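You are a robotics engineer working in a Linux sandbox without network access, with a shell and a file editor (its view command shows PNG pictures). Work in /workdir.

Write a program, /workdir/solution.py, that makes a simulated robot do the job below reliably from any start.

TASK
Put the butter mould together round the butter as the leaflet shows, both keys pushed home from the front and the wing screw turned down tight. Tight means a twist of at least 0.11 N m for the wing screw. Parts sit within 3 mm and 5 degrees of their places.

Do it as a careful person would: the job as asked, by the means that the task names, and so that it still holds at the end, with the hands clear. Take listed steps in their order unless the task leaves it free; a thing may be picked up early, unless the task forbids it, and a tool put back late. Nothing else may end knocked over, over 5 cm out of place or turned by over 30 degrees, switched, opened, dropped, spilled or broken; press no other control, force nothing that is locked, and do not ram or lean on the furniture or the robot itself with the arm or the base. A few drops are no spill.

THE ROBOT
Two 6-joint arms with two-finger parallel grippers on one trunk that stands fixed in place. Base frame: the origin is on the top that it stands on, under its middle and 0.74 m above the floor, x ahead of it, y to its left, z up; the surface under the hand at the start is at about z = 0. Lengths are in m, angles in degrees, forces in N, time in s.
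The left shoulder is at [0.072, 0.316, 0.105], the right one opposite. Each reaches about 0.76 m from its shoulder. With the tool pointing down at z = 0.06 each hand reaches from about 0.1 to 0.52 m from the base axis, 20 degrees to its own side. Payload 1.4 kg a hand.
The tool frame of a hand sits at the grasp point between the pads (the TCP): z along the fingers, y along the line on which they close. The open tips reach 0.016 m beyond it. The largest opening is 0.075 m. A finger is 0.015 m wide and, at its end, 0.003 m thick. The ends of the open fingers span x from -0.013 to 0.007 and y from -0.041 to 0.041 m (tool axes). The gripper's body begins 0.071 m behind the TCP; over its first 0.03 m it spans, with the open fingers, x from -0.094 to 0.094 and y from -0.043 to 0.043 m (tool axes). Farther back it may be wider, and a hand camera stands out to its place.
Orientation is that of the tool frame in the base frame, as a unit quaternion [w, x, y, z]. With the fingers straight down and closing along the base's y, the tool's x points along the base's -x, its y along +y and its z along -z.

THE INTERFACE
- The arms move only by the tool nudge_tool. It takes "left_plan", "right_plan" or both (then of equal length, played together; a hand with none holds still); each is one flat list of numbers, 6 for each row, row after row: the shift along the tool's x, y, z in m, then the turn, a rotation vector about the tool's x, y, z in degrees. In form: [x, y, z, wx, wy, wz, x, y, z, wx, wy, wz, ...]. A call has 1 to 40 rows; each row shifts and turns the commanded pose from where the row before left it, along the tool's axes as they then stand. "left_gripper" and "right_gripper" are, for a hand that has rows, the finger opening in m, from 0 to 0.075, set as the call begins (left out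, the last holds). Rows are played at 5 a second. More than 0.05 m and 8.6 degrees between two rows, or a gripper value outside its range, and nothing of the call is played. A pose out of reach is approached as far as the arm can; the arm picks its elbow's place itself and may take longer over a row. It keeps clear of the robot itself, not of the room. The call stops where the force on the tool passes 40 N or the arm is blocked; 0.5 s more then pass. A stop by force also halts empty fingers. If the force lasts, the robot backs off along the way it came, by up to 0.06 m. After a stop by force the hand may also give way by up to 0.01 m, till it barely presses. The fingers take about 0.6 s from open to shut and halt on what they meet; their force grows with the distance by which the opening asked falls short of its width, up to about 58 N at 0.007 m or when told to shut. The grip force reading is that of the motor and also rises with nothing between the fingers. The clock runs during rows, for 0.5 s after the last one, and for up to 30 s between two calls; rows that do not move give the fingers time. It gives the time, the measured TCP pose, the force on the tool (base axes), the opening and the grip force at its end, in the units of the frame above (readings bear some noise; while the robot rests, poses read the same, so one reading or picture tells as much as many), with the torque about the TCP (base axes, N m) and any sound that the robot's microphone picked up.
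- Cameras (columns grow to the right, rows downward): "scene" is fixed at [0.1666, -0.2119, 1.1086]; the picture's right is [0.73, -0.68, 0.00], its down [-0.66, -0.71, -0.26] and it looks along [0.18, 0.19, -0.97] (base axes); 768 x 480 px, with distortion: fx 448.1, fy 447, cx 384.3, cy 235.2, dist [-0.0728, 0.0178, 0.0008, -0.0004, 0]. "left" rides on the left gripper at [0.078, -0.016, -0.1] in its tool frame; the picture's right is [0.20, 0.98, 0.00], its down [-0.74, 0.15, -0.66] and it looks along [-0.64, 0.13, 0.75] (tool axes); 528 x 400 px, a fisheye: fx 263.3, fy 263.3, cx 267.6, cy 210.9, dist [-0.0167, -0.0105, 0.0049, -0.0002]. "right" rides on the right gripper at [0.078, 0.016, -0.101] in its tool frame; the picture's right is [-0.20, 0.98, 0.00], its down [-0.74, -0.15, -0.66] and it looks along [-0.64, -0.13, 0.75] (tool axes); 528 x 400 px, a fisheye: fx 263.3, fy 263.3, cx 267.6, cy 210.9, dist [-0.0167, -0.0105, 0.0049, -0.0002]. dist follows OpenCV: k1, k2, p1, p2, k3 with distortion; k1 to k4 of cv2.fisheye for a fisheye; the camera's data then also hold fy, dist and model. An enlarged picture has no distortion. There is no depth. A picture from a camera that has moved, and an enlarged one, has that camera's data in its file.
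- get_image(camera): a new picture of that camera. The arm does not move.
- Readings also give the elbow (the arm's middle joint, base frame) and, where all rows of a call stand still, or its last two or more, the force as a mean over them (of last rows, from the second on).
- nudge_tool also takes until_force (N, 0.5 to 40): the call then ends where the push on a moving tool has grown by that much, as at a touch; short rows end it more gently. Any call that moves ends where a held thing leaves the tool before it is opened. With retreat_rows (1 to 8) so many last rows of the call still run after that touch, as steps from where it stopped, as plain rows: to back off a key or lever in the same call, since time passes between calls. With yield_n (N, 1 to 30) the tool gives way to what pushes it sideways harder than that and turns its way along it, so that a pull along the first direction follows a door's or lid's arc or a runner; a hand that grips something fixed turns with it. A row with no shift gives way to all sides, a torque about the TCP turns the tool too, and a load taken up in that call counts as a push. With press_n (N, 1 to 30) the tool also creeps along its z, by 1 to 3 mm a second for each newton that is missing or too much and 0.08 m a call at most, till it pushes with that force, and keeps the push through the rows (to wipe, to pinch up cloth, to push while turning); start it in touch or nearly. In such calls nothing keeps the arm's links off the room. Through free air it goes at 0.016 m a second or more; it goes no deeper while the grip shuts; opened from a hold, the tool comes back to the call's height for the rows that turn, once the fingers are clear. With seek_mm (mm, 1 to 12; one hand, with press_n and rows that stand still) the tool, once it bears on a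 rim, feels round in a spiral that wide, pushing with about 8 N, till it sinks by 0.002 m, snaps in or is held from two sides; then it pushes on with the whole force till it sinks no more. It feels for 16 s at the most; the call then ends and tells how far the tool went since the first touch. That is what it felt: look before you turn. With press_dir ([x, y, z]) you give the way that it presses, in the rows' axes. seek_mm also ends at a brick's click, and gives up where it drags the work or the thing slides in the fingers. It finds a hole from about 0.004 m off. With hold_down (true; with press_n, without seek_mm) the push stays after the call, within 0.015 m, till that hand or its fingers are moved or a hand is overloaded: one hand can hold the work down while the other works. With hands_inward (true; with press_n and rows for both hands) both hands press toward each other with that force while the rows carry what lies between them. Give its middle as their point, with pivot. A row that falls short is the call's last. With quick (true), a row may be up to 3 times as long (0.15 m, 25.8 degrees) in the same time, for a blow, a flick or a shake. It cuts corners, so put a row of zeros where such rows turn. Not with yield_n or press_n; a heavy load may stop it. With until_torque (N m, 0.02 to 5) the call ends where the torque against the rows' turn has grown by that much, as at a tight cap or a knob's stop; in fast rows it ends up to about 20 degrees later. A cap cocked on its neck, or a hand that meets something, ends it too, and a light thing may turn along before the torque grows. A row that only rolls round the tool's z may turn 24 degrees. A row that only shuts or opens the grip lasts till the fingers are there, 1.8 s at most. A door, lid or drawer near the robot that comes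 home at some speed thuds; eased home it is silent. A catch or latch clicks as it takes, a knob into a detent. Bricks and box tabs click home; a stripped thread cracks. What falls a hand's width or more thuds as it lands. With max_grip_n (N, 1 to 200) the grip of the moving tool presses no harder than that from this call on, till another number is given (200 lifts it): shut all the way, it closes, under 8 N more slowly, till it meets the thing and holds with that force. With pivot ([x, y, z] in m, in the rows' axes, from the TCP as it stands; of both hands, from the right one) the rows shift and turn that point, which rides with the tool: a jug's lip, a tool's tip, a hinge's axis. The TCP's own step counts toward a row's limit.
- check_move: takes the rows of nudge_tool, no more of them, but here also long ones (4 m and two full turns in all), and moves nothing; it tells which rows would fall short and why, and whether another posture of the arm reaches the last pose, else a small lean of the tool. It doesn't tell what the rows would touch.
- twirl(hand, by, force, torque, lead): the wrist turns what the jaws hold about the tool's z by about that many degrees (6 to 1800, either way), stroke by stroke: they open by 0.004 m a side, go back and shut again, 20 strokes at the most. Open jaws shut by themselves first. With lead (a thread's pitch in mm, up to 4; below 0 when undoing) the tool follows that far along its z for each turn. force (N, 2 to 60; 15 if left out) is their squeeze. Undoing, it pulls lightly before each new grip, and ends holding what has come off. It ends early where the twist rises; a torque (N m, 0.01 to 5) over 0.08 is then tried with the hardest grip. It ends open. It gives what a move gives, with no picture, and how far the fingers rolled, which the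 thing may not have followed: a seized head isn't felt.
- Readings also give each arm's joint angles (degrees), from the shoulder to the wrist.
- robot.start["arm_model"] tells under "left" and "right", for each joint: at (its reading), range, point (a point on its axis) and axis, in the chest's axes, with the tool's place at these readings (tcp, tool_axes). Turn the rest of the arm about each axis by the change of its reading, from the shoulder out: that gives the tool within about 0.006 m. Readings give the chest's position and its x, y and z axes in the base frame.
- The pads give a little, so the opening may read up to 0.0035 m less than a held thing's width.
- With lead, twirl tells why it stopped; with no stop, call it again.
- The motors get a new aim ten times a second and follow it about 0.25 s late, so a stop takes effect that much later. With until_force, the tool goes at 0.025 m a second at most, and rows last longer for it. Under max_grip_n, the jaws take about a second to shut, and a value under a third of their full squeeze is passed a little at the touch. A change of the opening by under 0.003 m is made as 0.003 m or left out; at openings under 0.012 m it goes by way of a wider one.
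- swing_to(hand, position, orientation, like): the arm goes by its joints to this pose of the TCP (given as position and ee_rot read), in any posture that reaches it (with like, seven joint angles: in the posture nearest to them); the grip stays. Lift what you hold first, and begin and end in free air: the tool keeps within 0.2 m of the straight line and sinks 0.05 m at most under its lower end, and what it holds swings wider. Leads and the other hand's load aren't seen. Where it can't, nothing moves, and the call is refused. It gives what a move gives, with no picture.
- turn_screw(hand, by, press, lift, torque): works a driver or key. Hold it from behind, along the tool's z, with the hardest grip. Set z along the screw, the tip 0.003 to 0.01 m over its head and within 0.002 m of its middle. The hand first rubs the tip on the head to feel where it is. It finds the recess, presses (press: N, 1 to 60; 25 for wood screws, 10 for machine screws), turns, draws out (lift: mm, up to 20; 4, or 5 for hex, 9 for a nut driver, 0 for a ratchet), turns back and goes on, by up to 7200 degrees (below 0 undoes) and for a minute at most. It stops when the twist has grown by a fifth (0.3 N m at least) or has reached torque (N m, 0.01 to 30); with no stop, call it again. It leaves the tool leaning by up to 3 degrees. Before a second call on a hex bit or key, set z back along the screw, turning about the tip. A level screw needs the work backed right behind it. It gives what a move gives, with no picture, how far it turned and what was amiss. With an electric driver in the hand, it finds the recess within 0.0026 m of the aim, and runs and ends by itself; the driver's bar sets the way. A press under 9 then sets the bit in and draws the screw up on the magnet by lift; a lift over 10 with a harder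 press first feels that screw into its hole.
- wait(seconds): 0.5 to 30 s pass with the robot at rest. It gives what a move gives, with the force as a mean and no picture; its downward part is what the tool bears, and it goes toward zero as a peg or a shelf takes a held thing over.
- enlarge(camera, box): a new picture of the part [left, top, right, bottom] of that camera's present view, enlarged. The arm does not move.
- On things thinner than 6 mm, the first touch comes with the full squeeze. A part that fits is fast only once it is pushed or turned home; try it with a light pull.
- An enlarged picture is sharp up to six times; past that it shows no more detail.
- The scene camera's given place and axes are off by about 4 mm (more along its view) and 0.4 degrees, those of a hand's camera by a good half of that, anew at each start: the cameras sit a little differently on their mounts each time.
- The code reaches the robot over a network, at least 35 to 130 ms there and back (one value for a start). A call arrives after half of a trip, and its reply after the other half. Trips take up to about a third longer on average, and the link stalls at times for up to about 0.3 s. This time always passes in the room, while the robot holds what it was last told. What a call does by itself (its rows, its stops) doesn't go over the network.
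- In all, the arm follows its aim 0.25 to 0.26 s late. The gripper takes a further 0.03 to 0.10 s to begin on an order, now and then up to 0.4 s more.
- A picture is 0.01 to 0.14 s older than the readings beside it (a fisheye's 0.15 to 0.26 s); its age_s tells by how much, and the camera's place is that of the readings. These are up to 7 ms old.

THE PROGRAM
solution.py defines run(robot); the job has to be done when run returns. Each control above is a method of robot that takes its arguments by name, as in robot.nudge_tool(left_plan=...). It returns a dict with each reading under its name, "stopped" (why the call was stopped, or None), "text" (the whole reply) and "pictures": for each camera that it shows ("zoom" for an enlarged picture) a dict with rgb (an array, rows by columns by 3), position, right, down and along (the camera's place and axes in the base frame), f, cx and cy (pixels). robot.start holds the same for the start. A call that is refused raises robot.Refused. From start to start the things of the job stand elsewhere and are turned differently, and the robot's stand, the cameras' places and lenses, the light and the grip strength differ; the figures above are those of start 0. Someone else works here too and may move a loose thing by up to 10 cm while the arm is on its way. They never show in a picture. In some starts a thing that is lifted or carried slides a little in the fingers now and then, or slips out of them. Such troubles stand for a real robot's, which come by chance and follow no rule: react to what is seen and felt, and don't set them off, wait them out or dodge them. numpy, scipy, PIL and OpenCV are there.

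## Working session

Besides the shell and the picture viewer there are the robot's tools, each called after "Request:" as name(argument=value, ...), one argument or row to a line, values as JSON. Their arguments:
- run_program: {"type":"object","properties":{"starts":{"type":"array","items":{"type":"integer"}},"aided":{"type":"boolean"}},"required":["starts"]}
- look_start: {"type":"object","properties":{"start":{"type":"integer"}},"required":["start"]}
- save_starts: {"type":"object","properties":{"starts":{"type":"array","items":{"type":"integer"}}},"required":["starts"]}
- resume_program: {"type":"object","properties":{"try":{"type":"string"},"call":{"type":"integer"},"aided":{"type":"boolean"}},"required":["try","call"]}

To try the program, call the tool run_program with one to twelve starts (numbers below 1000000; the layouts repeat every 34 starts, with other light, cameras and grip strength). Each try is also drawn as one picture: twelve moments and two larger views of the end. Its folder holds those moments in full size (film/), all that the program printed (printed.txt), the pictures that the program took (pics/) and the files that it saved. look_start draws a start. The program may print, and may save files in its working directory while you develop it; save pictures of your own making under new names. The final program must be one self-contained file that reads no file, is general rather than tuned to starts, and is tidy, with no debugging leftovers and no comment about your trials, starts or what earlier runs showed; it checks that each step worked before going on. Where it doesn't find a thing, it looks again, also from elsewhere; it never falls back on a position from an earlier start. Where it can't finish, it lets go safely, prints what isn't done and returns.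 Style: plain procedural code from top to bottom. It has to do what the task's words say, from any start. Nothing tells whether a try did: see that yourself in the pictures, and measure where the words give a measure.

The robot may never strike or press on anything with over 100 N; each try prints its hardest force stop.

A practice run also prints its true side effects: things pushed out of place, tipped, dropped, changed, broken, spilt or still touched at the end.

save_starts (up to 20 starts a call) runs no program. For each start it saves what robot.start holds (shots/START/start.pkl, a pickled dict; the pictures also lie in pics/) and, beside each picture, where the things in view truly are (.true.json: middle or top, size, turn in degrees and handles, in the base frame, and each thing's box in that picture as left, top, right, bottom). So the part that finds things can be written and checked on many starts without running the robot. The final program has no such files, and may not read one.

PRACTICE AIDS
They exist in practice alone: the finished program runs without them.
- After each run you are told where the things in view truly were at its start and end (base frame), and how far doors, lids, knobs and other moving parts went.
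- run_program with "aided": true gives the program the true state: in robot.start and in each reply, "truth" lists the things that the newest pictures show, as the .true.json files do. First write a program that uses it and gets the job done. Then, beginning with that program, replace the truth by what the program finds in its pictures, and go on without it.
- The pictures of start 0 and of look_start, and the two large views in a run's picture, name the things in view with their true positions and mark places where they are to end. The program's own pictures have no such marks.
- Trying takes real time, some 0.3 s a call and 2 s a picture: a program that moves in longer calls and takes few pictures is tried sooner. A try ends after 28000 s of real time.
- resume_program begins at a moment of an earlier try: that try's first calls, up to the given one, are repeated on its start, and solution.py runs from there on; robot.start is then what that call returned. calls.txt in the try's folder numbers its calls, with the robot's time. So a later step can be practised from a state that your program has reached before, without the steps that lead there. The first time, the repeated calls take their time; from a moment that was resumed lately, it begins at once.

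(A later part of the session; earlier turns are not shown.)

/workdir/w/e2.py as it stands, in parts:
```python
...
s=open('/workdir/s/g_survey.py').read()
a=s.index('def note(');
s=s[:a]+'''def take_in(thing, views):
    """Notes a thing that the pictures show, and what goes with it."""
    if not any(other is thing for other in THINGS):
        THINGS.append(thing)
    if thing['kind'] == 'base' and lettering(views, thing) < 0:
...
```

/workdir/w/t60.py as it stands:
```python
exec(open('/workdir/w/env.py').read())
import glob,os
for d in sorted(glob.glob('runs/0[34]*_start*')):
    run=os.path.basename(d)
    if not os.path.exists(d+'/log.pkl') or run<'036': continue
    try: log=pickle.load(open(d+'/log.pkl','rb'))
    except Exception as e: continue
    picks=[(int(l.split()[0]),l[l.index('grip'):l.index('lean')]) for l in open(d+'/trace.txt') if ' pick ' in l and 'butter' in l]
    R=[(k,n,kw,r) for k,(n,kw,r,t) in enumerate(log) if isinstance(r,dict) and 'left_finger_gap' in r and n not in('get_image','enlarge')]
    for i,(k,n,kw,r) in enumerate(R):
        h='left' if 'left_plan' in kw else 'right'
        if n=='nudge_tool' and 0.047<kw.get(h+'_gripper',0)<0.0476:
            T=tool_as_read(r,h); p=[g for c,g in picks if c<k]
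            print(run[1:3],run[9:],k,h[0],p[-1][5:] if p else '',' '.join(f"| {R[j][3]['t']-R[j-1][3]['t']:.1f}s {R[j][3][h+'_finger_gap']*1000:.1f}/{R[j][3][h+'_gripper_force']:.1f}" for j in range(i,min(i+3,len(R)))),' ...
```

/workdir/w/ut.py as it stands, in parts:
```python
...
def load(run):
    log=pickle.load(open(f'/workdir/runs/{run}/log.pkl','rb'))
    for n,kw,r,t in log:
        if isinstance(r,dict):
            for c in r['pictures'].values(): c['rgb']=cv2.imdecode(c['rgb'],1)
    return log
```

```bash
cd /workdir; sed -i "s/if ' pick ' in l and 'butter' in l/if l.split()[1]=='pick' and 'butter' in l and 'lean' in l/; s/run<'036'/run<'040'/" w/t60.py; python3 w/t60.py
```

```text
40 0 167 l [ 0.  0. 23.] tilt -25  | 2.1s 47.1/7.4 | 0.7s 47.1/7.2 | 1.4s 47.1/7.1 
40 0 200 l [13.  0. 31.] tilt 0  | 2.2s 48.0/4.2 | 0.7s 48.0/4.8 | 1.4s 48.0/4.2 
40 1 260 r [ 0.  0. 23.] tilt -16  | 2.2s 47.9/4.1 | 0.8s 47.9/4.4 | 1.4s 47.9/3.7 
40 1 288 l [13.  0. 31.] tilt -3  | 2.2s 47.9/4.6 | 0.8s 47.9/4.3 | 1.5s 47.9/3.8 
40 14 182 l [ 0.  0. 23.] tilt -25  | 2.2s 47.9/3.8 | 1.0s 47.9/3.6 | 1.4s 47.9/4.6 
40 14 239 l [13.  0. 31.] tilt -3  | 2.2s 47.8/4.5 | 0.8s 47.8/4.5 | 1.4s 47.8/4.5 
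40 15 193 l [ 0.  0. 23.] tilt -35  | 2.4s 48.0/4.4 | 0.8s 48.0/4.7 | 1.5s 48.0/3.6 
40 18 257 l [13.  0. 31.] tilt -3  | 2.1s 48.0/4.4 | 0.8s 48.0/4.1 | 1.3s 48.0/4.2 
40 2 195 r [ 0.  0. 23.] tilt -25  | 2.0s 48.3/3.9 | 0.7s 48.3/3.3 | 1.4s 48.3/3.0 
40 22 484 r [-13.   0.  31.] tilt -3  | 2.2s 48.3/3.3 | 0.8s 48.3/4.2 | 1.4s 48.3/4.0 
40 3 177 r [ 0.  0. 23.] tilt 8  | 2.4s 47.8/5.5 | 0.8s 47.8/4.5 | 1.4s 47.8/4.5 
40 3 208 l [13.  0. 31.] tilt -3  | 2.2s 48.0/3.8 | 0.8s 48.0/4.5 | 1.4s 48.0/4.1 
40 4 196 r [ 0.  0. 23.] tilt 0  | 2.2s 48.2/3.7 | 0.8s 48.2/4.2 | 1.3s 48.2/3.5 
40 4 230 l [-13.   0.  31.] tilt 0  | 2.4s 47.9/4.6 | 0.7s 47.9/4.3 | 1.4s 47.9/4.2 
40 6 238 l [13.  0. 31.] tilt -3  | 2.2s 48.0/3.9 | 0.8s 48.0/4.2 | 1.3s 48.0/3.6 
40 9 224 r [ 0.  0. 23.] tilt -16  | 2.2s 47.9/4.4 | 0.8s 47.9/3.5 | 1.4s 47.9/4.1 
40 9 252 l [13.  0. 31.] tilt -3  | 2.2s 47.9/4.2 | 0.8s 47.9/4.0 | 1.3s 47.9/4.6 
43 15 53 l [ 0.  0. 23.] tilt -25  | 2.5s 47.2/7.4 | 0.9s 47.0/7.4 | 1.4s 47.0/7.1 
43 15 76 l [13.  0. 31.] tilt -3  | 2.3s 47.9/4.1 | 0.8s 47.9/4.1 | 1.5s 47.9/4.6 
44 36 178 r [-13.   0.  31.] tilt -3  | 2.5s 46.8/10.4 | 0.7s 46.8/11.0 | 1.0s 58.8/0.1 STOP
44 36 196 r [-13.   0.  31.] tilt -3  | 2.2s 48.5/3.8 | 0.8s 48.5/3.5 | 1.8s 47.3/6.6 
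44 42 234 l [13.  0. 31.] tilt -3  | 2.1s 48.0/4.3 | 0.8s 48.0/4.3 | 1.4s 48.0/4.1 
44 44 199 r [13.  0. 31.] tilt -3  | 2.6s 47.2/6.2 | 0.9s 47.2/6.5 | 1.4s 47.2/6.6 
44 44 256 r [13.  0. 31.] tilt -3  | 2.4s 47.9/4.6 | 0.8s 47.9/4.6 | 1.4s 47.9/4.0 
44 48 162 r [ 0.  0. 23.] tilt -8  | 2.2s 47.3/9.3 | 1.3s 46.3/8.6 | 1.3s 46.3/8.6 
44 48 197 l [13.  0. 31.] tilt -3  | 2.2s 47.9/3.1 | 0.7s 47.9/3.4 | 1.9s 45.2/17.5 
44 49 170 l [ 0.  0. 23.] tilt -35  | 2.0s 47.4/8.8 | 0.8s 47.1/7.2 | 1.3s 47.1/7.3 
44 49 193 l [13.  0. 31.] tilt -3  | 2.1s 47.9/3.6 | 0.8s 47.9/4.5 | 1.4s 47.9/3.9 
44 50 130 l [-13.   0.  31.] tilt -3  | 2.2s 48.0/4.5 | 0.7s 48.0/4.0 | 1.4s 48.0/4.2 
44 52 230 l [13.  0. 31.] tilt -3  | 2.0s 47.3/8.9 | 0.7s 47.0/7.2 | 1.4s 47.0/7.8 
44 53 187 r [ 0.  0. 23.] tilt -35  | 2.1s 46.8/14.1 | 1.3s 42.8/18.4 | 0.9s 54.6/0.0 
44 53 252 r [ 0.  0. 28.] tilt -35  | 2.4s 48.0/4.5 | 0.7s 48.0/5.1 | 1.9s 42.2/19.0 
44 54 230 l [13.  0. 31.] tilt -3  | 2.8s 47.1/8.0 | 0.8s 47.1/7.0 | 0.9s 59.1/0.1 STOP
44 54 242 l [13.  0. 31.] tilt -3  | 2.1s 47.8/3.8 | 0.8s 47.8/4.6 | 1.3s 47.8/4.2 
44 55 228 l [-13.   0.  31.] tilt -3  | 2.2s 48.0/4.4 | 0.8s 48.0/4.5 | 1.3s 48.0/4.1 
44 56 341 r [ 0.  0. 23.] tilt -35  | 2.6s 47.2/6.7 | 0.8s 47.2/6.5 | 1.3s 47.2/6.3 
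44 56 369 l [13.  0. 31.] tilt -3  | 2.2s 48.0/3.3 | 0.9s 48.0/3.8 | 1.4s 48.0/3.3 
44 57 292 r [13.  0. 31.] tilt -3  | 2.2s 47.1/6.8 | 0.7s 47.1/6.2 | 1.4s 47.1/7.4 
45 52 249 l [13.  0. 31.] tilt -3  | 1.8s 46.8/8.4 | 1.0s 46.8/8.5 | 1.2s 58.8/0.0 STOP
45 52 268 l [13.  0. 31.] tilt -3  | 1.1s 47.6/5.4 | 1.6s 47.6/4.8 | 1.4s 47.6/4.7 
45 53 186 l [ 0.  0. 23.] tilt -35  | 1.1s 48.0/4.7 | 1.6s 48.0/4.3 | 1.4s 48.0/4.4 
45 53 212 l [13.  0. 31.] tilt -3  | 1.2s 47.7/5.4 | 1.7s 47.7/4.6 | 1.8s 47.7/4.8 
45 69 216 r [-13.   0.  31.] tilt -3  | 1.3s 47.9/4.0 | 1.6s 47.9/4.2 | 1.4s 47.9/4.4 
45 70 154 r [-13.   0.  31.] tilt -3  | 1.0s 48.3/5.1 | 1.6s 47.9/4.6 | 1.4s 47.9/4.4 
45 71 134 r [13.  0. 31.] tilt 0  | 0.8s 47.9/4.1 | 1.4s 47.9/4.0 | 1.1s 47.9/4.7 
45 72 156 r [ 0.  0. 23.] tilt 8  | 1.4s 47.5/6.4 | 1.7s 47.5/5.7 | 1.4s 47.5/5.6 
45 72 190 l [-13.   0.  31.] tilt 0  | 1.1s 47.5/5.4 | 1.9s 47.5/5.3 | 1.4s 47.5/5.4 
45 74 162 l [-13.   0.  31.] tilt -3  | 1.7s 47.4/0.0 | 0.9s 47.4/0.1 | 1.2s 59.4/0.0 STOP
45 74 184 l [-13.   0.  31.] tilt -3  | 1.2s 47.4/0.3 | 1.7s 47.4/0.1 | 1.4s 47.4/0.1 
45 75 241 r [ 0.  0. 23.] tilt -16  | 1.2s 47.9/4.7 | 1.5s 47.9/4.8 | 1.4s 47.9/4.8 
45 75 272 l [13.  0. 31.] tilt -3  | 1.1s 47.9/4.3 | 1.7s 47.9/4.6 | 1.7s 47.9/4.2 
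45 77 168 l [ 0.  0. 23.] tilt -25  | 1.2s 47.9/4.3 | 1.8s 47.9/3.9 | 1.5s 47.9/4.2 
45 77 198 l [13.  0. 31.] tilt -3  | 1.3s 47.5/4.9 | 1.8s 47.5/4.1 | 1.5s 47.5/4.6 
```

```bash
cd /workdir; cat > solution.py <<'E'
import numpy as np
def run(robot):
    f=open('trace.txt','w'); t=[0]; s=[1]
    def go(tag,g,rows,**k):
        r=robot.nudge_tool(left_plan=rows,**({'left_gripper':g} if g is not None else {}),**k)
        print(tag,g,round(r['t']-t[0],1),round(r['left_finger_gap']*1e3,1),r['left_gripper_force'],(r['stopped'] or '')[:60].replace(' ','_') or '-',file=f,flush=True); t[0]=r['t']
    still=[0]*6
    def tiny():
        s[0]*=-1; return [0.0005*s[0],0,0,0,0,0]
    for i in range(70):
        go('open',0.054,still); go('A',0.0472,still); go('A2',None,tiny())
        go('open',0.054,still); go('B',0.0472,tiny()); go('B2',None,tiny())
        go('openC',0.0505,still); go('C',0.0472,still); go('C2',None,tiny())
        go('openD',0.072,still); go('D',0.0472,still); go('D2',None,tiny())
E
```

```text
(no output)
```

Request:
run_program(
  starts=[74],
)

```text
start 74: the program ran to its end; ended at 781 s after 840 calls; force stops 0; side effects: none; picture: runs/046_start74/film.png
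truly, at the start (base frame, m): mould base middle [0.425, 0.244, 0.078], turned 92.0 degrees; pattern block middle [0.149, 0.122, 0.006], turned 91.0 degrees; block of butter middle [0.33, 0.02, 0.021], turned -95.0 degrees; pressing block middle [0.429, -0.121, 0.017], turned 167.0 degrees; long side middle [0.388, 0.552, 0.037], turned -69.0 degrees; end board middle [0.313, 0.523, 0.033], turned -69.0 degrees; wooden key middle [0.187, -0.004, 0.009], turned 162.0 degrees; long side middle [0.425, 0.566, 0.037], turned -69.0 degrees; end board middle [0.35, 0.537, 0.033], turned -69.0 degrees; wooden key middle [0.221, -0.161, 0.009], turned -154.0 degrees; bridge bar middle [0.238, 0.247, 0.008], turned -97.0 degrees; wing screw middle [0.464, 0.58, 0.032], turned -69.0 degrees; drying block middle [0.389, 0.552, 0.01], turned -69.0 degrees; leaflet middle [0.631, -0.056, 0.133], turned -92.0 degrees; butter slab middle [0.33, 0.02, 0.003], turned -95.0 degrees
truly, at the end (base frame, m): mould base middle [0.425, 0.244, 0.078], turned 92.0 degrees; pattern block middle [0.149, 0.122, 0.006], turned 91.0 degrees; block of butter middle [0.33, 0.02, 0.021], turned -95.0 degrees; pressing block middle [0.429, -0.121, 0.017], turned 167.0 degrees; long side middle [0.388, 0.552, 0.037], turned -69.0 degrees; end board middle [0.313, 0.523, 0.033], turned -69.0 degrees; wooden key middle [0.187, -0.004, 0.009], turned 162.0 degrees; long side middle [0.425, 0.566, 0.037], turned -69.0 degrees; end board middle [0.35, 0.537, 0.033], turned -69.0 degrees; wooden key middle [0.221, -0.161, 0.009], turned -154.0 degrees; bridge bar middle [0.238, 0.247, 0.008], turned -97.0 degrees; wing screw middle [0.464, 0.58, 0.032], turned -69.0 degrees; drying block middle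 [0.389, 0.552, 0.01], turned -69.0 degrees; leaflet middle [0.631, -0.056, 0.133], turned -92.0 degrees; butter slab middle [0.33, 0.02, 0.003], turned -95.0 degrees
```

```bash
cd /workdir; ./mk; python3 - <<'E'
import collections
d=collections.defaultdict(collections.Counter)
for l in open('runs/046_start74/trace.txt'):
    tag,g,dt,gap,f,st=l.split(); d[tag][(dt,gap,st[-25:])]+=1
for k,v in d.items(): print(k,' '.join(f"{a[0]}s/{a[1]}{'' if a[2]=='-' else '/'+a[2]}x{n}" for a,n in sorted(v.items())))
E
```

```text
open 0.8s/54.0x36 0.9s/54.0x18 1.0s/54.0x82 1.1s/54.0x2 1.2s/54.0x2
A 0.8s/47.0x7 0.9s/47.0x15 1.0s/47.0x46 1.1s/47.0x1 1.2s/47.0x1
A2 0.7s/47.0x25 0.8s/47.0x45
B 0.8s/47.0x24 0.9s/47.0x14 1.0s/47.0x31 1.2s/47.0x1
B2 0.7s/47.0x4 0.8s/47.0x64 1.0s/47.0x2
openC 0.8s/50.0x27 1.2s/50.0x5 1.3s/50.0x38
C 0.8s/47.0x11 0.9s/47.0x1 1.2s/47.0x6 1.3s/47.0x52
C2 0.7s/47.0x24 0.8s/47.0x45 0.9s/47.0x1
openD 0.9s/72.0x18 1.0s/72.0x50 1.1s/72.0x1 1.2s/72.0x1
D 0.9s/47.0x14 1.0s/47.0x54 1.1s/47.0x1 1.2s/47.0x1
D2 0.7s/47.0x4 0.8s/47.0x65 1.0s/47.0x1
```

```bash
cd /workdir; head -12 runs/046_start74/trace.txt; python3 - <<'E'
import pickle
L=pickle.load(open('runs/045_start74/log.pkl','rb'))
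for k,(n,kw,r,t) in enumerate(L[:190]):
    if isinstance(r,dict) and 'left_finger_gap' in r and (k<8 or 'left_gripper' in kw): print(k,n,kw.get('left_gripper'),r['left_finger_gap'],r['left_position'],r['t'])
print(L[161][2]['text']); print(L[162][2]['text'])
E
```

```text
open 0.054 1.0 54.0 0.0 -
A 0.0472 0.9 47.0 0.1 -
A2 None 0.8 47.0 0.0 -
open 0.054 1.0 54.0 0.1 -
B 0.0472 0.8 47.0 0.0 -
B2 None 0.8 47.0 0.1 -
openC 0.0505 0.8 50.0 0.1 -
C 0.0472 0.8 47.0 0.0 -
C2 None 0.8 47.0 0.0 -
openD 0.072 1.0 72.0 0.1 -
D 0.0472 0.9 47.0 0.0 -
D2 None 0.8 47.0 0.0 -
0 start None 0.075 [0.1777, 0.5301, 0.1223] 0.0
1 nudge_tool None 0.075 [0.177, 0.5295, 0.2314] 1.6
2 nudge_tool None 0.075 [0.1772, 0.5294, 0.2315] 3.0
3 swing_to None 0.075 [0.1772, 0.5294, 0.2316] 3.8
4 nudge_tool None 0.075 [0.2222, 0.3762, 0.2436] 5.6
14 nudge_tool 0.075 0.075 [0.2568, 0.4759, 0.2822] 15.2
17 nudge_tool 0.075 0.075 [0.249, 0.2115, 0.284] 19.0
20 nudge_tool 0.075 0.075 [0.3985, 0.1498, 0.2632] 23.9
23 nudge_tool 0.075 0.075 [0.3584, 0.347, 0.2742] 27.0
42 nudge_tool 0.075 0.075 [0.4234, 0.3445, 0.2303] 75.2
52 nudge_tool 0.0 0.0319 [0.4212, 0.3421, 0.0964] 85.7
57 nudge_tool 0.075 0.075 [0.367, 0.3654, 0.0979] 91.8
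62 nudge_tool 0.075 0.075 [0.2381, 0.2458, 0.0871] 103.2
72 nudge_tool 0.0 0.0534 [0.2376, 0.2462, 0.0176] 116.0
83 nudge_tool 0.062 0.0625 [0.1909, 0.3798, 0.0167] 130.4
87 nudge_tool 0.075 0.075 [0.3746, 0.3693, 0.2316] 148.6
97 nudge_tool 0.0 0.0319 [0.3707, 0.3641, 0.095] 165.4
102 nudge_tool 0.075 0.0749 [0.357, 0.3702, 0.0964] 173.2
107 nudge_tool 0.075 0.0749 [0.1456, 0.1485, 0.0793] 190.3
114 nudge_tool 0.0 0.0512 [0.1446, 0.1489, 0.0191] 197.5
148 nudge_tool 0.060000000000000005 0.0602 [0.3943, 0.2381, 0.0497] 257.7
154 nudge_tool 0.07200000000000001 0.0722 [0.3306, 0.0244, 0.1056] 272.1
161 nudge_tool 0.054000000000000006 0.0542 [0.3297, 0.0223, 0.0338] 279.1
162 nudge_tool 0.047200000000000006 0.0474 [0.3297, 0.0214, 0.034] 280.8
164 nudge_tool 0.059399999999999994 0.0594 [0.3299, 0.0216, 0.034] 282.9
167 nudge_tool 0.07200000000000001 0.0724 [0.3315, 0.0251, 0.1061] 291.6
183 nudge_tool 0.054000000000000006 0.0544 [0.3308, 0.0181, 0.0228] 308.3
184 nudge_tool 0.047200000000000006 0.0474 [0.3306, 0.0181, 0.0227] 309.5
t: 279.1
left_position: [0.3297, 0.0223, 0.0338]
left_ee_rot: [0.032, 0.752, 0.658, -0.025]
left_wrist_force: [-0.7, -0.1, 2.2]
left_mean force: [-0.73, 0.2, 1.26]
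left_wrist_torque: [0.04, -0.03, 0.06]
left_finger_gap: 0.0542
left_gripper_force: 0.1
left_joint angles: [49.4, 30.5, 0.0, 86.1, 59.7, 87.1, -48.1]
left_elbow: [0.1599, 0.1829, 0.3331]
right_position: [0.2141, -0.3768, 0.2369]
right_ee_rot: [0.232, 0.218, 0.946, -0.057]
right_wrist_force: [-0.7, 0.9, -1.2]
right_mean force: [-0.03, 0.17, 0.08]
right_wrist_torque: [0.04, -0.01, -0.01]
right_finger_gap: 0.075
right_gripper_force: 0.0
right_joint angles: [-26.3, -30.2, 0.0, 101.1, 81.3, 90.2, -0.4]
right_elbow: [-0.0411, -0.25, 0.3329]
left joints allow a turn about the tool's z of: [70.0, -170.0]
chest position: [-0.0, -0.0002, 0.1051]
chest axes: [[1.0, 0.0, 0.0], [0.0, 1.0, 0.0], [0.0, 0.0, 1.0]]
t: 280.8
left_position: [0.3297, 0.0214, 0.034]
left_ee_rot: [0.034, 0.753, 0.657, -0.024]
left_wrist_force: [-0.1, 0.7, -0.5]
left_mean force: [-0.45, 0.48, 1.94]
left_wrist_torque: [-0.02, 0.02, 0.01]
left_finger_gap: 0.0474
left_gripper_force: 0.0
left_joint angles: [49.6, 30.4, 0.0, 86.0, 59.6, 87.3, -48.1]
left_elbow: [0.1599, 0.1829, 0.3331]
right_position: [0.2141, -0.3767, 0.2369]
right_ee_rot: [0.233, 0.218, 0.946, -0.056]
right_wrist_force: [0.3, -0.5, -0.1]
right_mean force: [0.12, 0.09, 0.19]
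right_wrist_torque: [-0.02, 0.03, 0.02]
right_finger_gap: 0.075
right_gripper_force: 0.0
right_joint angles: [-26.3, -30.2, 0.0, 101.1, 81.3, 90.2, -0.3]
right_elbow: [-0.0411, -0.25, 0.3329]
left joints allow a turn about the tool's z of: [70.0, -170.0]
chest position: [-0.0, -0.0002, 0.1051]
chest axes: [[1.0, 0.0, 0.0], [0.0, 1.0, 0.0], [0.0, 0.0, 1.0]]
stopped in row 1 (left hand): the held thing left the tool; the commanded pose is now the measured one
```

```bash
cd /workdir; cat > w/g0.py <<'E'
import numpy as np
def run(robot):
    f=open('trace.txt','w'); t=[robot.start['t']]; s=[1]; h='left'
    def go(tag,g,rows,**k):
        r=robot.nudge_tool(**{h+'_plan':rows},**({h+'_gripper':g} if g is not None else {}),**k)
        print(f"{tag}:{round(r['t']-t[0],1)}s {round(r[h+'_finger_gap']*1e3,1)}/{r[h+'_gripper_force']}"+(' STOP' if r['stopped'] else ''),end=' | ',file=f,flush=True); t[0]=r['t']; return r
    still=[0]*6
    def tiny():
        s[0]*=-1; return [0.0003*s[0],0,0,0,0,0]
    rng=np.random.default_rng(0); at=np.zeros(2)
    for i in range(CYCLES):
        r=variant(go,still,tiny,i)
        go('o',0.066,still); print(file=f)
        if r[h+'_gripper_force']<1.5: break
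        to=rng.uniform(-1,1,2)*(0.003,3); d=to-at; at=to
        robot.nudge_tool(**{h+'_plan':[0,float(d[0]),0,0,0,float(d[1])]}); t[0]+=0.75
E
cp w/g0.py solution.py; cat >> solution.py <<'E'
CYCLES=40
def variant(go,still,tiny,i):
    go('54',0.054,still); go('47',0.0472,still); return go('t',None,tiny())
E
```

```text
(no output)
```

Request:
resume_program(
  try="045_start74",
  call=160,
)

```text
start 74: the program ran to its end; ended at 314 s after 39 calls; force stops 0; side effects: mould butter broken; picture: runs/047_start74/film.png
truly, at the start (base frame, m): mould base middle [0.425, 0.244, 0.078], turned 92.0 degrees; pattern block middle [0.149, 0.122, 0.006], turned 91.0 degrees; block of butter middle [0.33, 0.02, 0.021], turned -95.0 degrees; pressing block middle [0.429, -0.121, 0.017], turned 167.0 degrees; long side middle [0.388, 0.552, 0.037], turned -69.0 degrees; end board middle [0.313, 0.523, 0.033], turned -69.0 degrees; wooden key middle [0.187, -0.004, 0.009], turned 162.0 degrees; long side middle [0.425, 0.566, 0.037], turned -69.0 degrees; end board middle [0.35, 0.537, 0.033], turned -69.0 degrees; wooden key middle [0.221, -0.161, 0.009], turned -154.0 degrees; bridge bar middle [0.238, 0.247, 0.008], turned -97.0 degrees; wing screw middle [0.464, 0.58, 0.032], turned -69.0 degrees; drying block middle [0.389, 0.552, 0.01], turned -69.0 degrees; leaflet middle [0.631, -0.056, 0.133], turned -92.0 degrees; butter slab middle [0.33, 0.02, 0.003], turned -95.0 degrees
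truly, at the end (base frame, m): mould base middle [0.386, 0.274, 0.078], turned 105.0 degrees; pattern block middle [0.387, 0.274, 0.038], turned -74.0 degrees; block of butter middle [0.331, 0.02, 0.021], turned -93.0 degrees; pressing block middle [0.429, -0.121, 0.017], turned 167.0 degrees; long side middle [0.388, 0.552, 0.037], turned -69.0 degrees; end board middle [0.313, 0.523, 0.033], turned -69.0 degrees; wooden key middle [0.187, -0.004, 0.009], turned 162.0 degrees; long side middle [0.425, 0.566, 0.037], turned -69.0 degrees; end board middle [0.35, 0.537, 0.033], turned -69.0 degrees; wooden key middle [0.221, -0.161, 0.009], turned -154.0 degrees; bridge bar middle [0.196, 0.375, 0.008], turned -91.0 degrees; wing screw middle [0.464, 0.58, 0.032], turned -69.0 degrees; butter slab middle [0.33, 0.021, 0.003], turned -95.0 degrees; leaflet middle [0.631, -0.056, 0.133], turned -92.0 degrees
```

```bash
cd /workdir; cat $(ls -d runs/* | tail -1)/trace.txt
```

```text
54:0.9s 54.2/0.1 | 47:1.6s 46.9/8.3 STOP | t:0.8s 46.9/8.1 | o:1.0s 65.9/0.0 | 
54:1.0s 53.9/0.0 | 47:1.0s 47.8/4.6 | t:0.7s 47.8/4.5 | o:1.0s 65.8/0.0 | 
54:1.0s 53.8/0.1 | 47:1.0s 47.8/5.0 | t:0.7s 47.8/5.4 | o:1.0s 65.8/0.0 | 
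54:1.0s 53.8/0.0 | 47:1.0s 47.9/6.1 | t:0.7s 47.9/6.1 | o:1.0s 65.9/0.2 | 
54:0.8s 53.9/0.1 | 47:1.0s 46.8/10.2 STOP | t:0.7s 46.8/11.0 | o:1.0s 65.8/0.2 | 
54:1.1s 53.8/0.1 | 47:0.9s 47.9/6.0 | t:0.8s 47.9/6.0 | o:1.0s 65.9/0.1 | 
54:1.1s 53.9/0.1 | 47:1.0s 48.2/6.8 | t:0.8s 48.2/7.4 | o:1.0s 66.2/0.0 | 
54:0.9s 54.2/0.1 | 47:1.7s 47.5/0.0 STOP | t:0.9s 47.5/0.0 | o:0.9s 65.5/0.2 | 
```

```bash
cd /workdir; cp w/g0.py solution.py; cat >> solution.py <<'E'
CYCLES=40
def variant(go,still,tiny,i):
    go('54',0.054,still); go('51',0.051,still); go('48',0.048,still); return go('t',None,tiny())
E
sed -i 's/<1.5: break/<0.8: break/' solution.py w/g0.py
```

```text
(no output)
```

Request:
resume_program(
  try="045_start74",
  call=160,
)

```text
start 74: the program ran to its end; ended at 317 s after 41 calls; force stops 0; side effects: mould butter broken; picture: runs/048_start74/film.png
truly, at the start (base frame, m): mould base middle [0.425, 0.244, 0.078], turned 92.0 degrees; pattern block middle [0.149, 0.122, 0.006], turned 91.0 degrees; block of butter middle [0.33, 0.02, 0.021], turned -95.0 degrees; pressing block middle [0.429, -0.121, 0.017], turned 167.0 degrees; long side middle [0.388, 0.552, 0.037], turned -69.0 degrees; end board middle [0.313, 0.523, 0.033], turned -69.0 degrees; wooden key middle [0.187, -0.004, 0.009], turned 162.0 degrees; long side middle [0.425, 0.566, 0.037], turned -69.0 degrees; end board middle [0.35, 0.537, 0.033], turned -69.0 degrees; wooden key middle [0.221, -0.161, 0.009], turned -154.0 degrees; bridge bar middle [0.238, 0.247, 0.008], turned -97.0 degrees; wing screw middle [0.464, 0.58, 0.032], turned -69.0 degrees; drying block middle [0.389, 0.552, 0.01], turned -69.0 degrees; leaflet middle [0.631, -0.056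, 0.133], turned -92.0 degrees; butter slab middle [0.33, 0.02, 0.003], turned -95.0 degrees
truly, at the end (base frame, m): mould base middle [0.386, 0.274, 0.078], turned 105.0 degrees; pattern block middle [0.387, 0.274, 0.038], turned -74.0 degrees; block of butter middle [0.33, 0.02, 0.021], turned -92.0 degrees; pressing block middle [0.429, -0.121, 0.017], turned 167.0 degrees; long side middle [0.388, 0.552, 0.037], turned -69.0 degrees; end board middle [0.313, 0.523, 0.033], turned -69.0 degrees; wooden key middle [0.187, -0.004, 0.009], turned 162.0 degrees; long side middle [0.425, 0.566, 0.037], turned -69.0 degrees; end board middle [0.35, 0.537, 0.033], turned -69.0 degrees; wooden key middle [0.221, -0.161, 0.009], turned -154.0 degrees; bridge bar middle [0.196, 0.375, 0.008], turned -91.0 degrees; wing screw middle [0.464, 0.58, 0.032], turned -69.0 degrees; butter slab middle [0.33, 0.021, 0.003], turned -95.0 degrees; leaflet middle [0.631, -0.056, 0.133], turned -92.0 degrees
```

```bash
cd /workdir; cut -d'|' -f2-4 $(ls -d runs/* | tail -1)/trace.txt
```

```text
 51:0.8s 51.2/0.7 | 48:1.5s 47.6/5.2 STOP | t:0.7s 47.6/5.7 
 51:1.3s 50.6/0.2 | 48:1.3s 48.2/3.1 | t:0.7s 48.2/3.6 
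 51:0.8s 51.4/0.2 | 48:0.9s 47.3/6.9 STOP | t:0.8s 47.3/6.4 
 51:0.8s 51.4/0.2 | 48:0.9s 47.5/8.5 STOP | t:0.8s 47.5/9.1 
 51:1.3s 50.6/0.4 | 48:0.9s 47.2/8.3 | t:0.8s 47.2/8.2 
 51:1.3s 51.2/0.0 | 48:1.0s 47.4/8.1 STOP | t:0.7s 47.4/7.6 
 51:1.3s 51.0/0.1 | 48:1.3s 47.6/0.0 | t:0.8s 47.6/0.0 
```

```bash
cd /workdir; cp w/g0.py solution.py; cat >> solution.py <<'E'
CYCLES=40
def variant(go,still,tiny,i):
    go('47',0.0472,tiny()+tiny()+tiny()+tiny()); return go('t',None,tiny())
E
```

```text
(no output)
```

Request:
resume_program(
  try="045_start74",
  call=160,
)

```text
start 74: the program ran to its end; ended at 293 s after 15 calls; force stops 0; side effects: mould butter broken; picture: runs/049_start74/film.png
truly, at the start (base frame, m): mould base middle [0.425, 0.244, 0.078], turned 92.0 degrees; pattern block middle [0.149, 0.122, 0.006], turned 91.0 degrees; block of butter middle [0.33, 0.02, 0.021], turned -95.0 degrees; pressing block middle [0.429, -0.121, 0.017], turned 167.0 degrees; long side middle [0.388, 0.552, 0.037], turned -69.0 degrees; end board middle [0.313, 0.523, 0.033], turned -69.0 degrees; wooden key middle [0.187, -0.004, 0.009], turned 162.0 degrees; long side middle [0.425, 0.566, 0.037], turned -69.0 degrees; end board middle [0.35, 0.537, 0.033], turned -69.0 degrees; wooden key middle [0.221, -0.161, 0.009], turned -154.0 degrees; bridge bar middle [0.238, 0.247, 0.008], turned -97.0 degrees; wing screw middle [0.464, 0.58, 0.032], turned -69.0 degrees; drying block middle [0.389, 0.552, 0.01], turned -69.0 degrees; leaflet middle [0.631, -0.056, 0.133], turned -92.0 degrees; butter slab middle [0.33, 0.02, 0.003], turned -95.0 degrees
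truly, at the end (base frame, m): mould base middle [0.386, 0.274, 0.078], turned 105.0 degrees; pattern block middle [0.387, 0.274, 0.038], turned -74.0 degrees; block of butter middle [0.33, 0.02, 0.021], turned -96.0 degrees; pressing block middle [0.429, -0.121, 0.017], turned 167.0 degrees; long side middle [0.388, 0.552, 0.037], turned -69.0 degrees; end board middle [0.313, 0.523, 0.033], turned -69.0 degrees; wooden key middle [0.187, -0.004, 0.009], turned 162.0 degrees; long side middle [0.425, 0.566, 0.037], turned -69.0 degrees; end board middle [0.35, 0.537, 0.033], turned -69.0 degrees; wooden key middle [0.221, -0.161, 0.009], turned -154.0 degrees; bridge bar middle [0.196, 0.375, 0.008], turned -91.0 degrees; wing screw middle [0.464, 0.58, 0.032], turned -69.0 degrees; butter slab middle [0.33, 0.02, 0.003], turned -95.0 degrees; leaflet middle [0.631, -0.056, 0.133], turned -92.0 degrees
```

```bash
cd /workdir; cut -d'|' -f1-2 $(ls -d runs/* | tail -1)/trace.txt | paste - - 
```

```text
47:1.6s 47.0/7.8 STOP | t:0.7s 47.0/7.6 	47:1.1s 47.2/6.9 STOP | t:0.8s 47.2/7.0 
47:1.6s 46.6/10.7 STOP | t:0.8s 46.6/10.7 	47:1.2s 47.5/0.0 STOP | t:0.8s 47.5/0.0 
```

```bash
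cd /workdir; cp w/g0.py solution.py; cat >> solution.py <<'E'
CYCLES=30
def variant(go,still,tiny,i):
    go('54',0.054,[0,0,-0.003,0,0,0]); go('47',0.0472,[0,0,0.003,0,0,0]); return go('t',None,tiny()+tiny()+tiny()+tiny())
E
```

```text
(no output)
```

Request:
resume_program(
  try="045_start74",
  call=160,
)

```text
start 74: the program ran to its end; ended at 316 s after 34 calls; force stops 0; side effects: mould butter broken; picture: runs/050_start74/film.png
truly, at the start (base frame, m): mould base middle [0.425, 0.244, 0.078], turned 92.0 degrees; pattern block middle [0.149, 0.122, 0.006], turned 91.0 degrees; block of butter middle [0.33, 0.02, 0.021], turned -95.0 degrees; pressing block middle [0.429, -0.121, 0.017], turned 167.0 degrees; long side middle [0.388, 0.552, 0.037], turned -69.0 degrees; end board middle [0.313, 0.523, 0.033], turned -69.0 degrees; wooden key middle [0.187, -0.004, 0.009], turned 162.0 degrees; long side middle [0.425, 0.566, 0.037], turned -69.0 degrees; end board middle [0.35, 0.537, 0.033], turned -69.0 degrees; wooden key middle [0.221, -0.161, 0.009], turned -154.0 degrees; bridge bar middle [0.238, 0.247, 0.008], turned -97.0 degrees; wing screw middle [0.464, 0.58, 0.032], turned -69.0 degrees; drying block middle [0.389, 0.552, 0.01], turned -69.0 degrees; leaflet middle [0.631, -0.056, 0.133], turned -92.0 degrees; butter slab middle [0.33, 0.02, 0.003], turned -95.0 degrees
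truly, at the end (base frame, m): mould base middle [0.386, 0.274, 0.078], turned 105.0 degrees; pattern block middle [0.387, 0.274, 0.038], turned -74.0 degrees; block of butter middle [0.329, 0.02, 0.021], turned -92.0 degrees; pressing block middle [0.429, -0.121, 0.017], turned 167.0 degrees; long side middle [0.388, 0.552, 0.037], turned -69.0 degrees; end board middle [0.313, 0.523, 0.033], turned -69.0 degrees; wooden key middle [0.187, -0.004, 0.009], turned 162.0 degrees; long side middle [0.425, 0.566, 0.037], turned -69.0 degrees; end board middle [0.35, 0.537, 0.033], turned -69.0 degrees; wooden key middle [0.221, -0.161, 0.009], turned -154.0 degrees; bridge bar middle [0.196, 0.375, 0.008], turned -91.0 degrees; wing screw middle [0.464, 0.58, 0.032], turned -69.0 degrees; butter slab middle [0.33, 0.02, 0.003], turned -95.0 degrees; leaflet middle [0.631, -0.056, 0.133], turned -92.0 degrees
```

```bash
cd /workdir; cut -d'|' -f1-3 $(ls -d runs/* | tail -1)/trace.txt | paste - - 
```

```text
54:1.2s 54.2/0.0 | 47:1.6s 46.9/7.9 STOP | t:1.4s 46.9/7.9 	54:1.4s 53.9/0.0 | 47:1.2s 47.8/4.3 | t:1.4s 47.8/4.6 
54:1.4s 53.8/0.0 | 47:1.5s 46.8/9.6 STOP | t:1.3s 46.8/9.8 	54:0.8s 53.8/0.1 | 47:1.4s 46.9/13.3 STOP | t:1.4s 46.9/12.9 
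54:1.4s 53.9/0.1 | 47:1.0s 46.9/9.8 STOP | t:1.4s 47.0/10.1 	54:0.9s 54.0/0.1 | 47:1.2s 47.3/8.9 STOP | t:1.4s 47.3/8.6 
54:0.8s 54.2/0.0 | 47:1.6s 47.6/0.0 STOP | t:1.4s 47.6/0.0 	
```

```bash
cd /workdir; ls; wc -l s/*; cat mk; cat w/g0.py
```

```text
__pycache__
mk
mkr
pics
runs
s
s_031
s_036
s_040
s_044
s_045
shots
sl
solution.py
start0
tr
w
   135 s/a_geo.py
   167 s/b_shapes.py
   243 s/c_vision.py
   133 s/d_find.py
    81 s/d_tumbled.py
   169 s/e_clear.py
   226 s/f_arm.py
   160 s/g_survey.py
   158 s/h_look.py
   328 s/i_plan.py
   487 s/j_moves.py
   188 s/k_recover.py
    42 s/y_run.py
   124 s/z_log.py
  2641 total
#!/bin/sh
cd /workdir; cat s/[a-y]_*.py > solution.py; [ "$1" = final ] || cat s/z_log.py >> solution.py
if [ "$1" = resume ]; then echo "_RESUME = ('/workdir/runs/$2/marks.pkl', '$3')" >> solution.py; [ -n "$4" ] && cat $4 >> solution.py; python3 -c "import pickle; print('call', pickle.load(open('runs/$2/marks.pkl','rb'))[0]['$3'][0])"; fi
python3 -m pyflakes solution.py 2>/dev/null; python3 -m py_compile solution.py
import numpy as np
def run(robot):
    f=open('trace.txt','w'); t=[robot.start['t']]; s=[1]; h='left'
    def go(tag,g,rows,**k):
        r=robot.nudge_tool(**{h+'_plan':rows},**({h+'_gripper':g} if g is not None else {}),**k)
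        print(f"{tag}:{round(r['t']-t[0],1)}s {round(r[h+'_finger_gap']*1e3,1)}/{r[h+'_gripper_force']}"+(' STOP' if r['stopped'] else ''),end=' | ',file=f,flush=True); t[0]=r['t']; return r
    still=[0]*6
    def tiny():
        s[0]*=-1; return [0.0003*s[0],0,0,0,0,0]
    rng=np.random.default_rng(0); at=np.zeros(2)
    for i in range(CYCLES):
        r=variant(go,still,tiny,i)
        go('o',0.066,still); print(file=f)
        if r[h+'_gripper_force']<0.8: break
        to=rng.uniform(-1,1,2)*(0.003,3); d=to-at; at=to
        robot.nudge_tool(**{h+'_plan':[0,float(d[0]),0,0,0,float(d[1])]}); t[0]+=0.75
```

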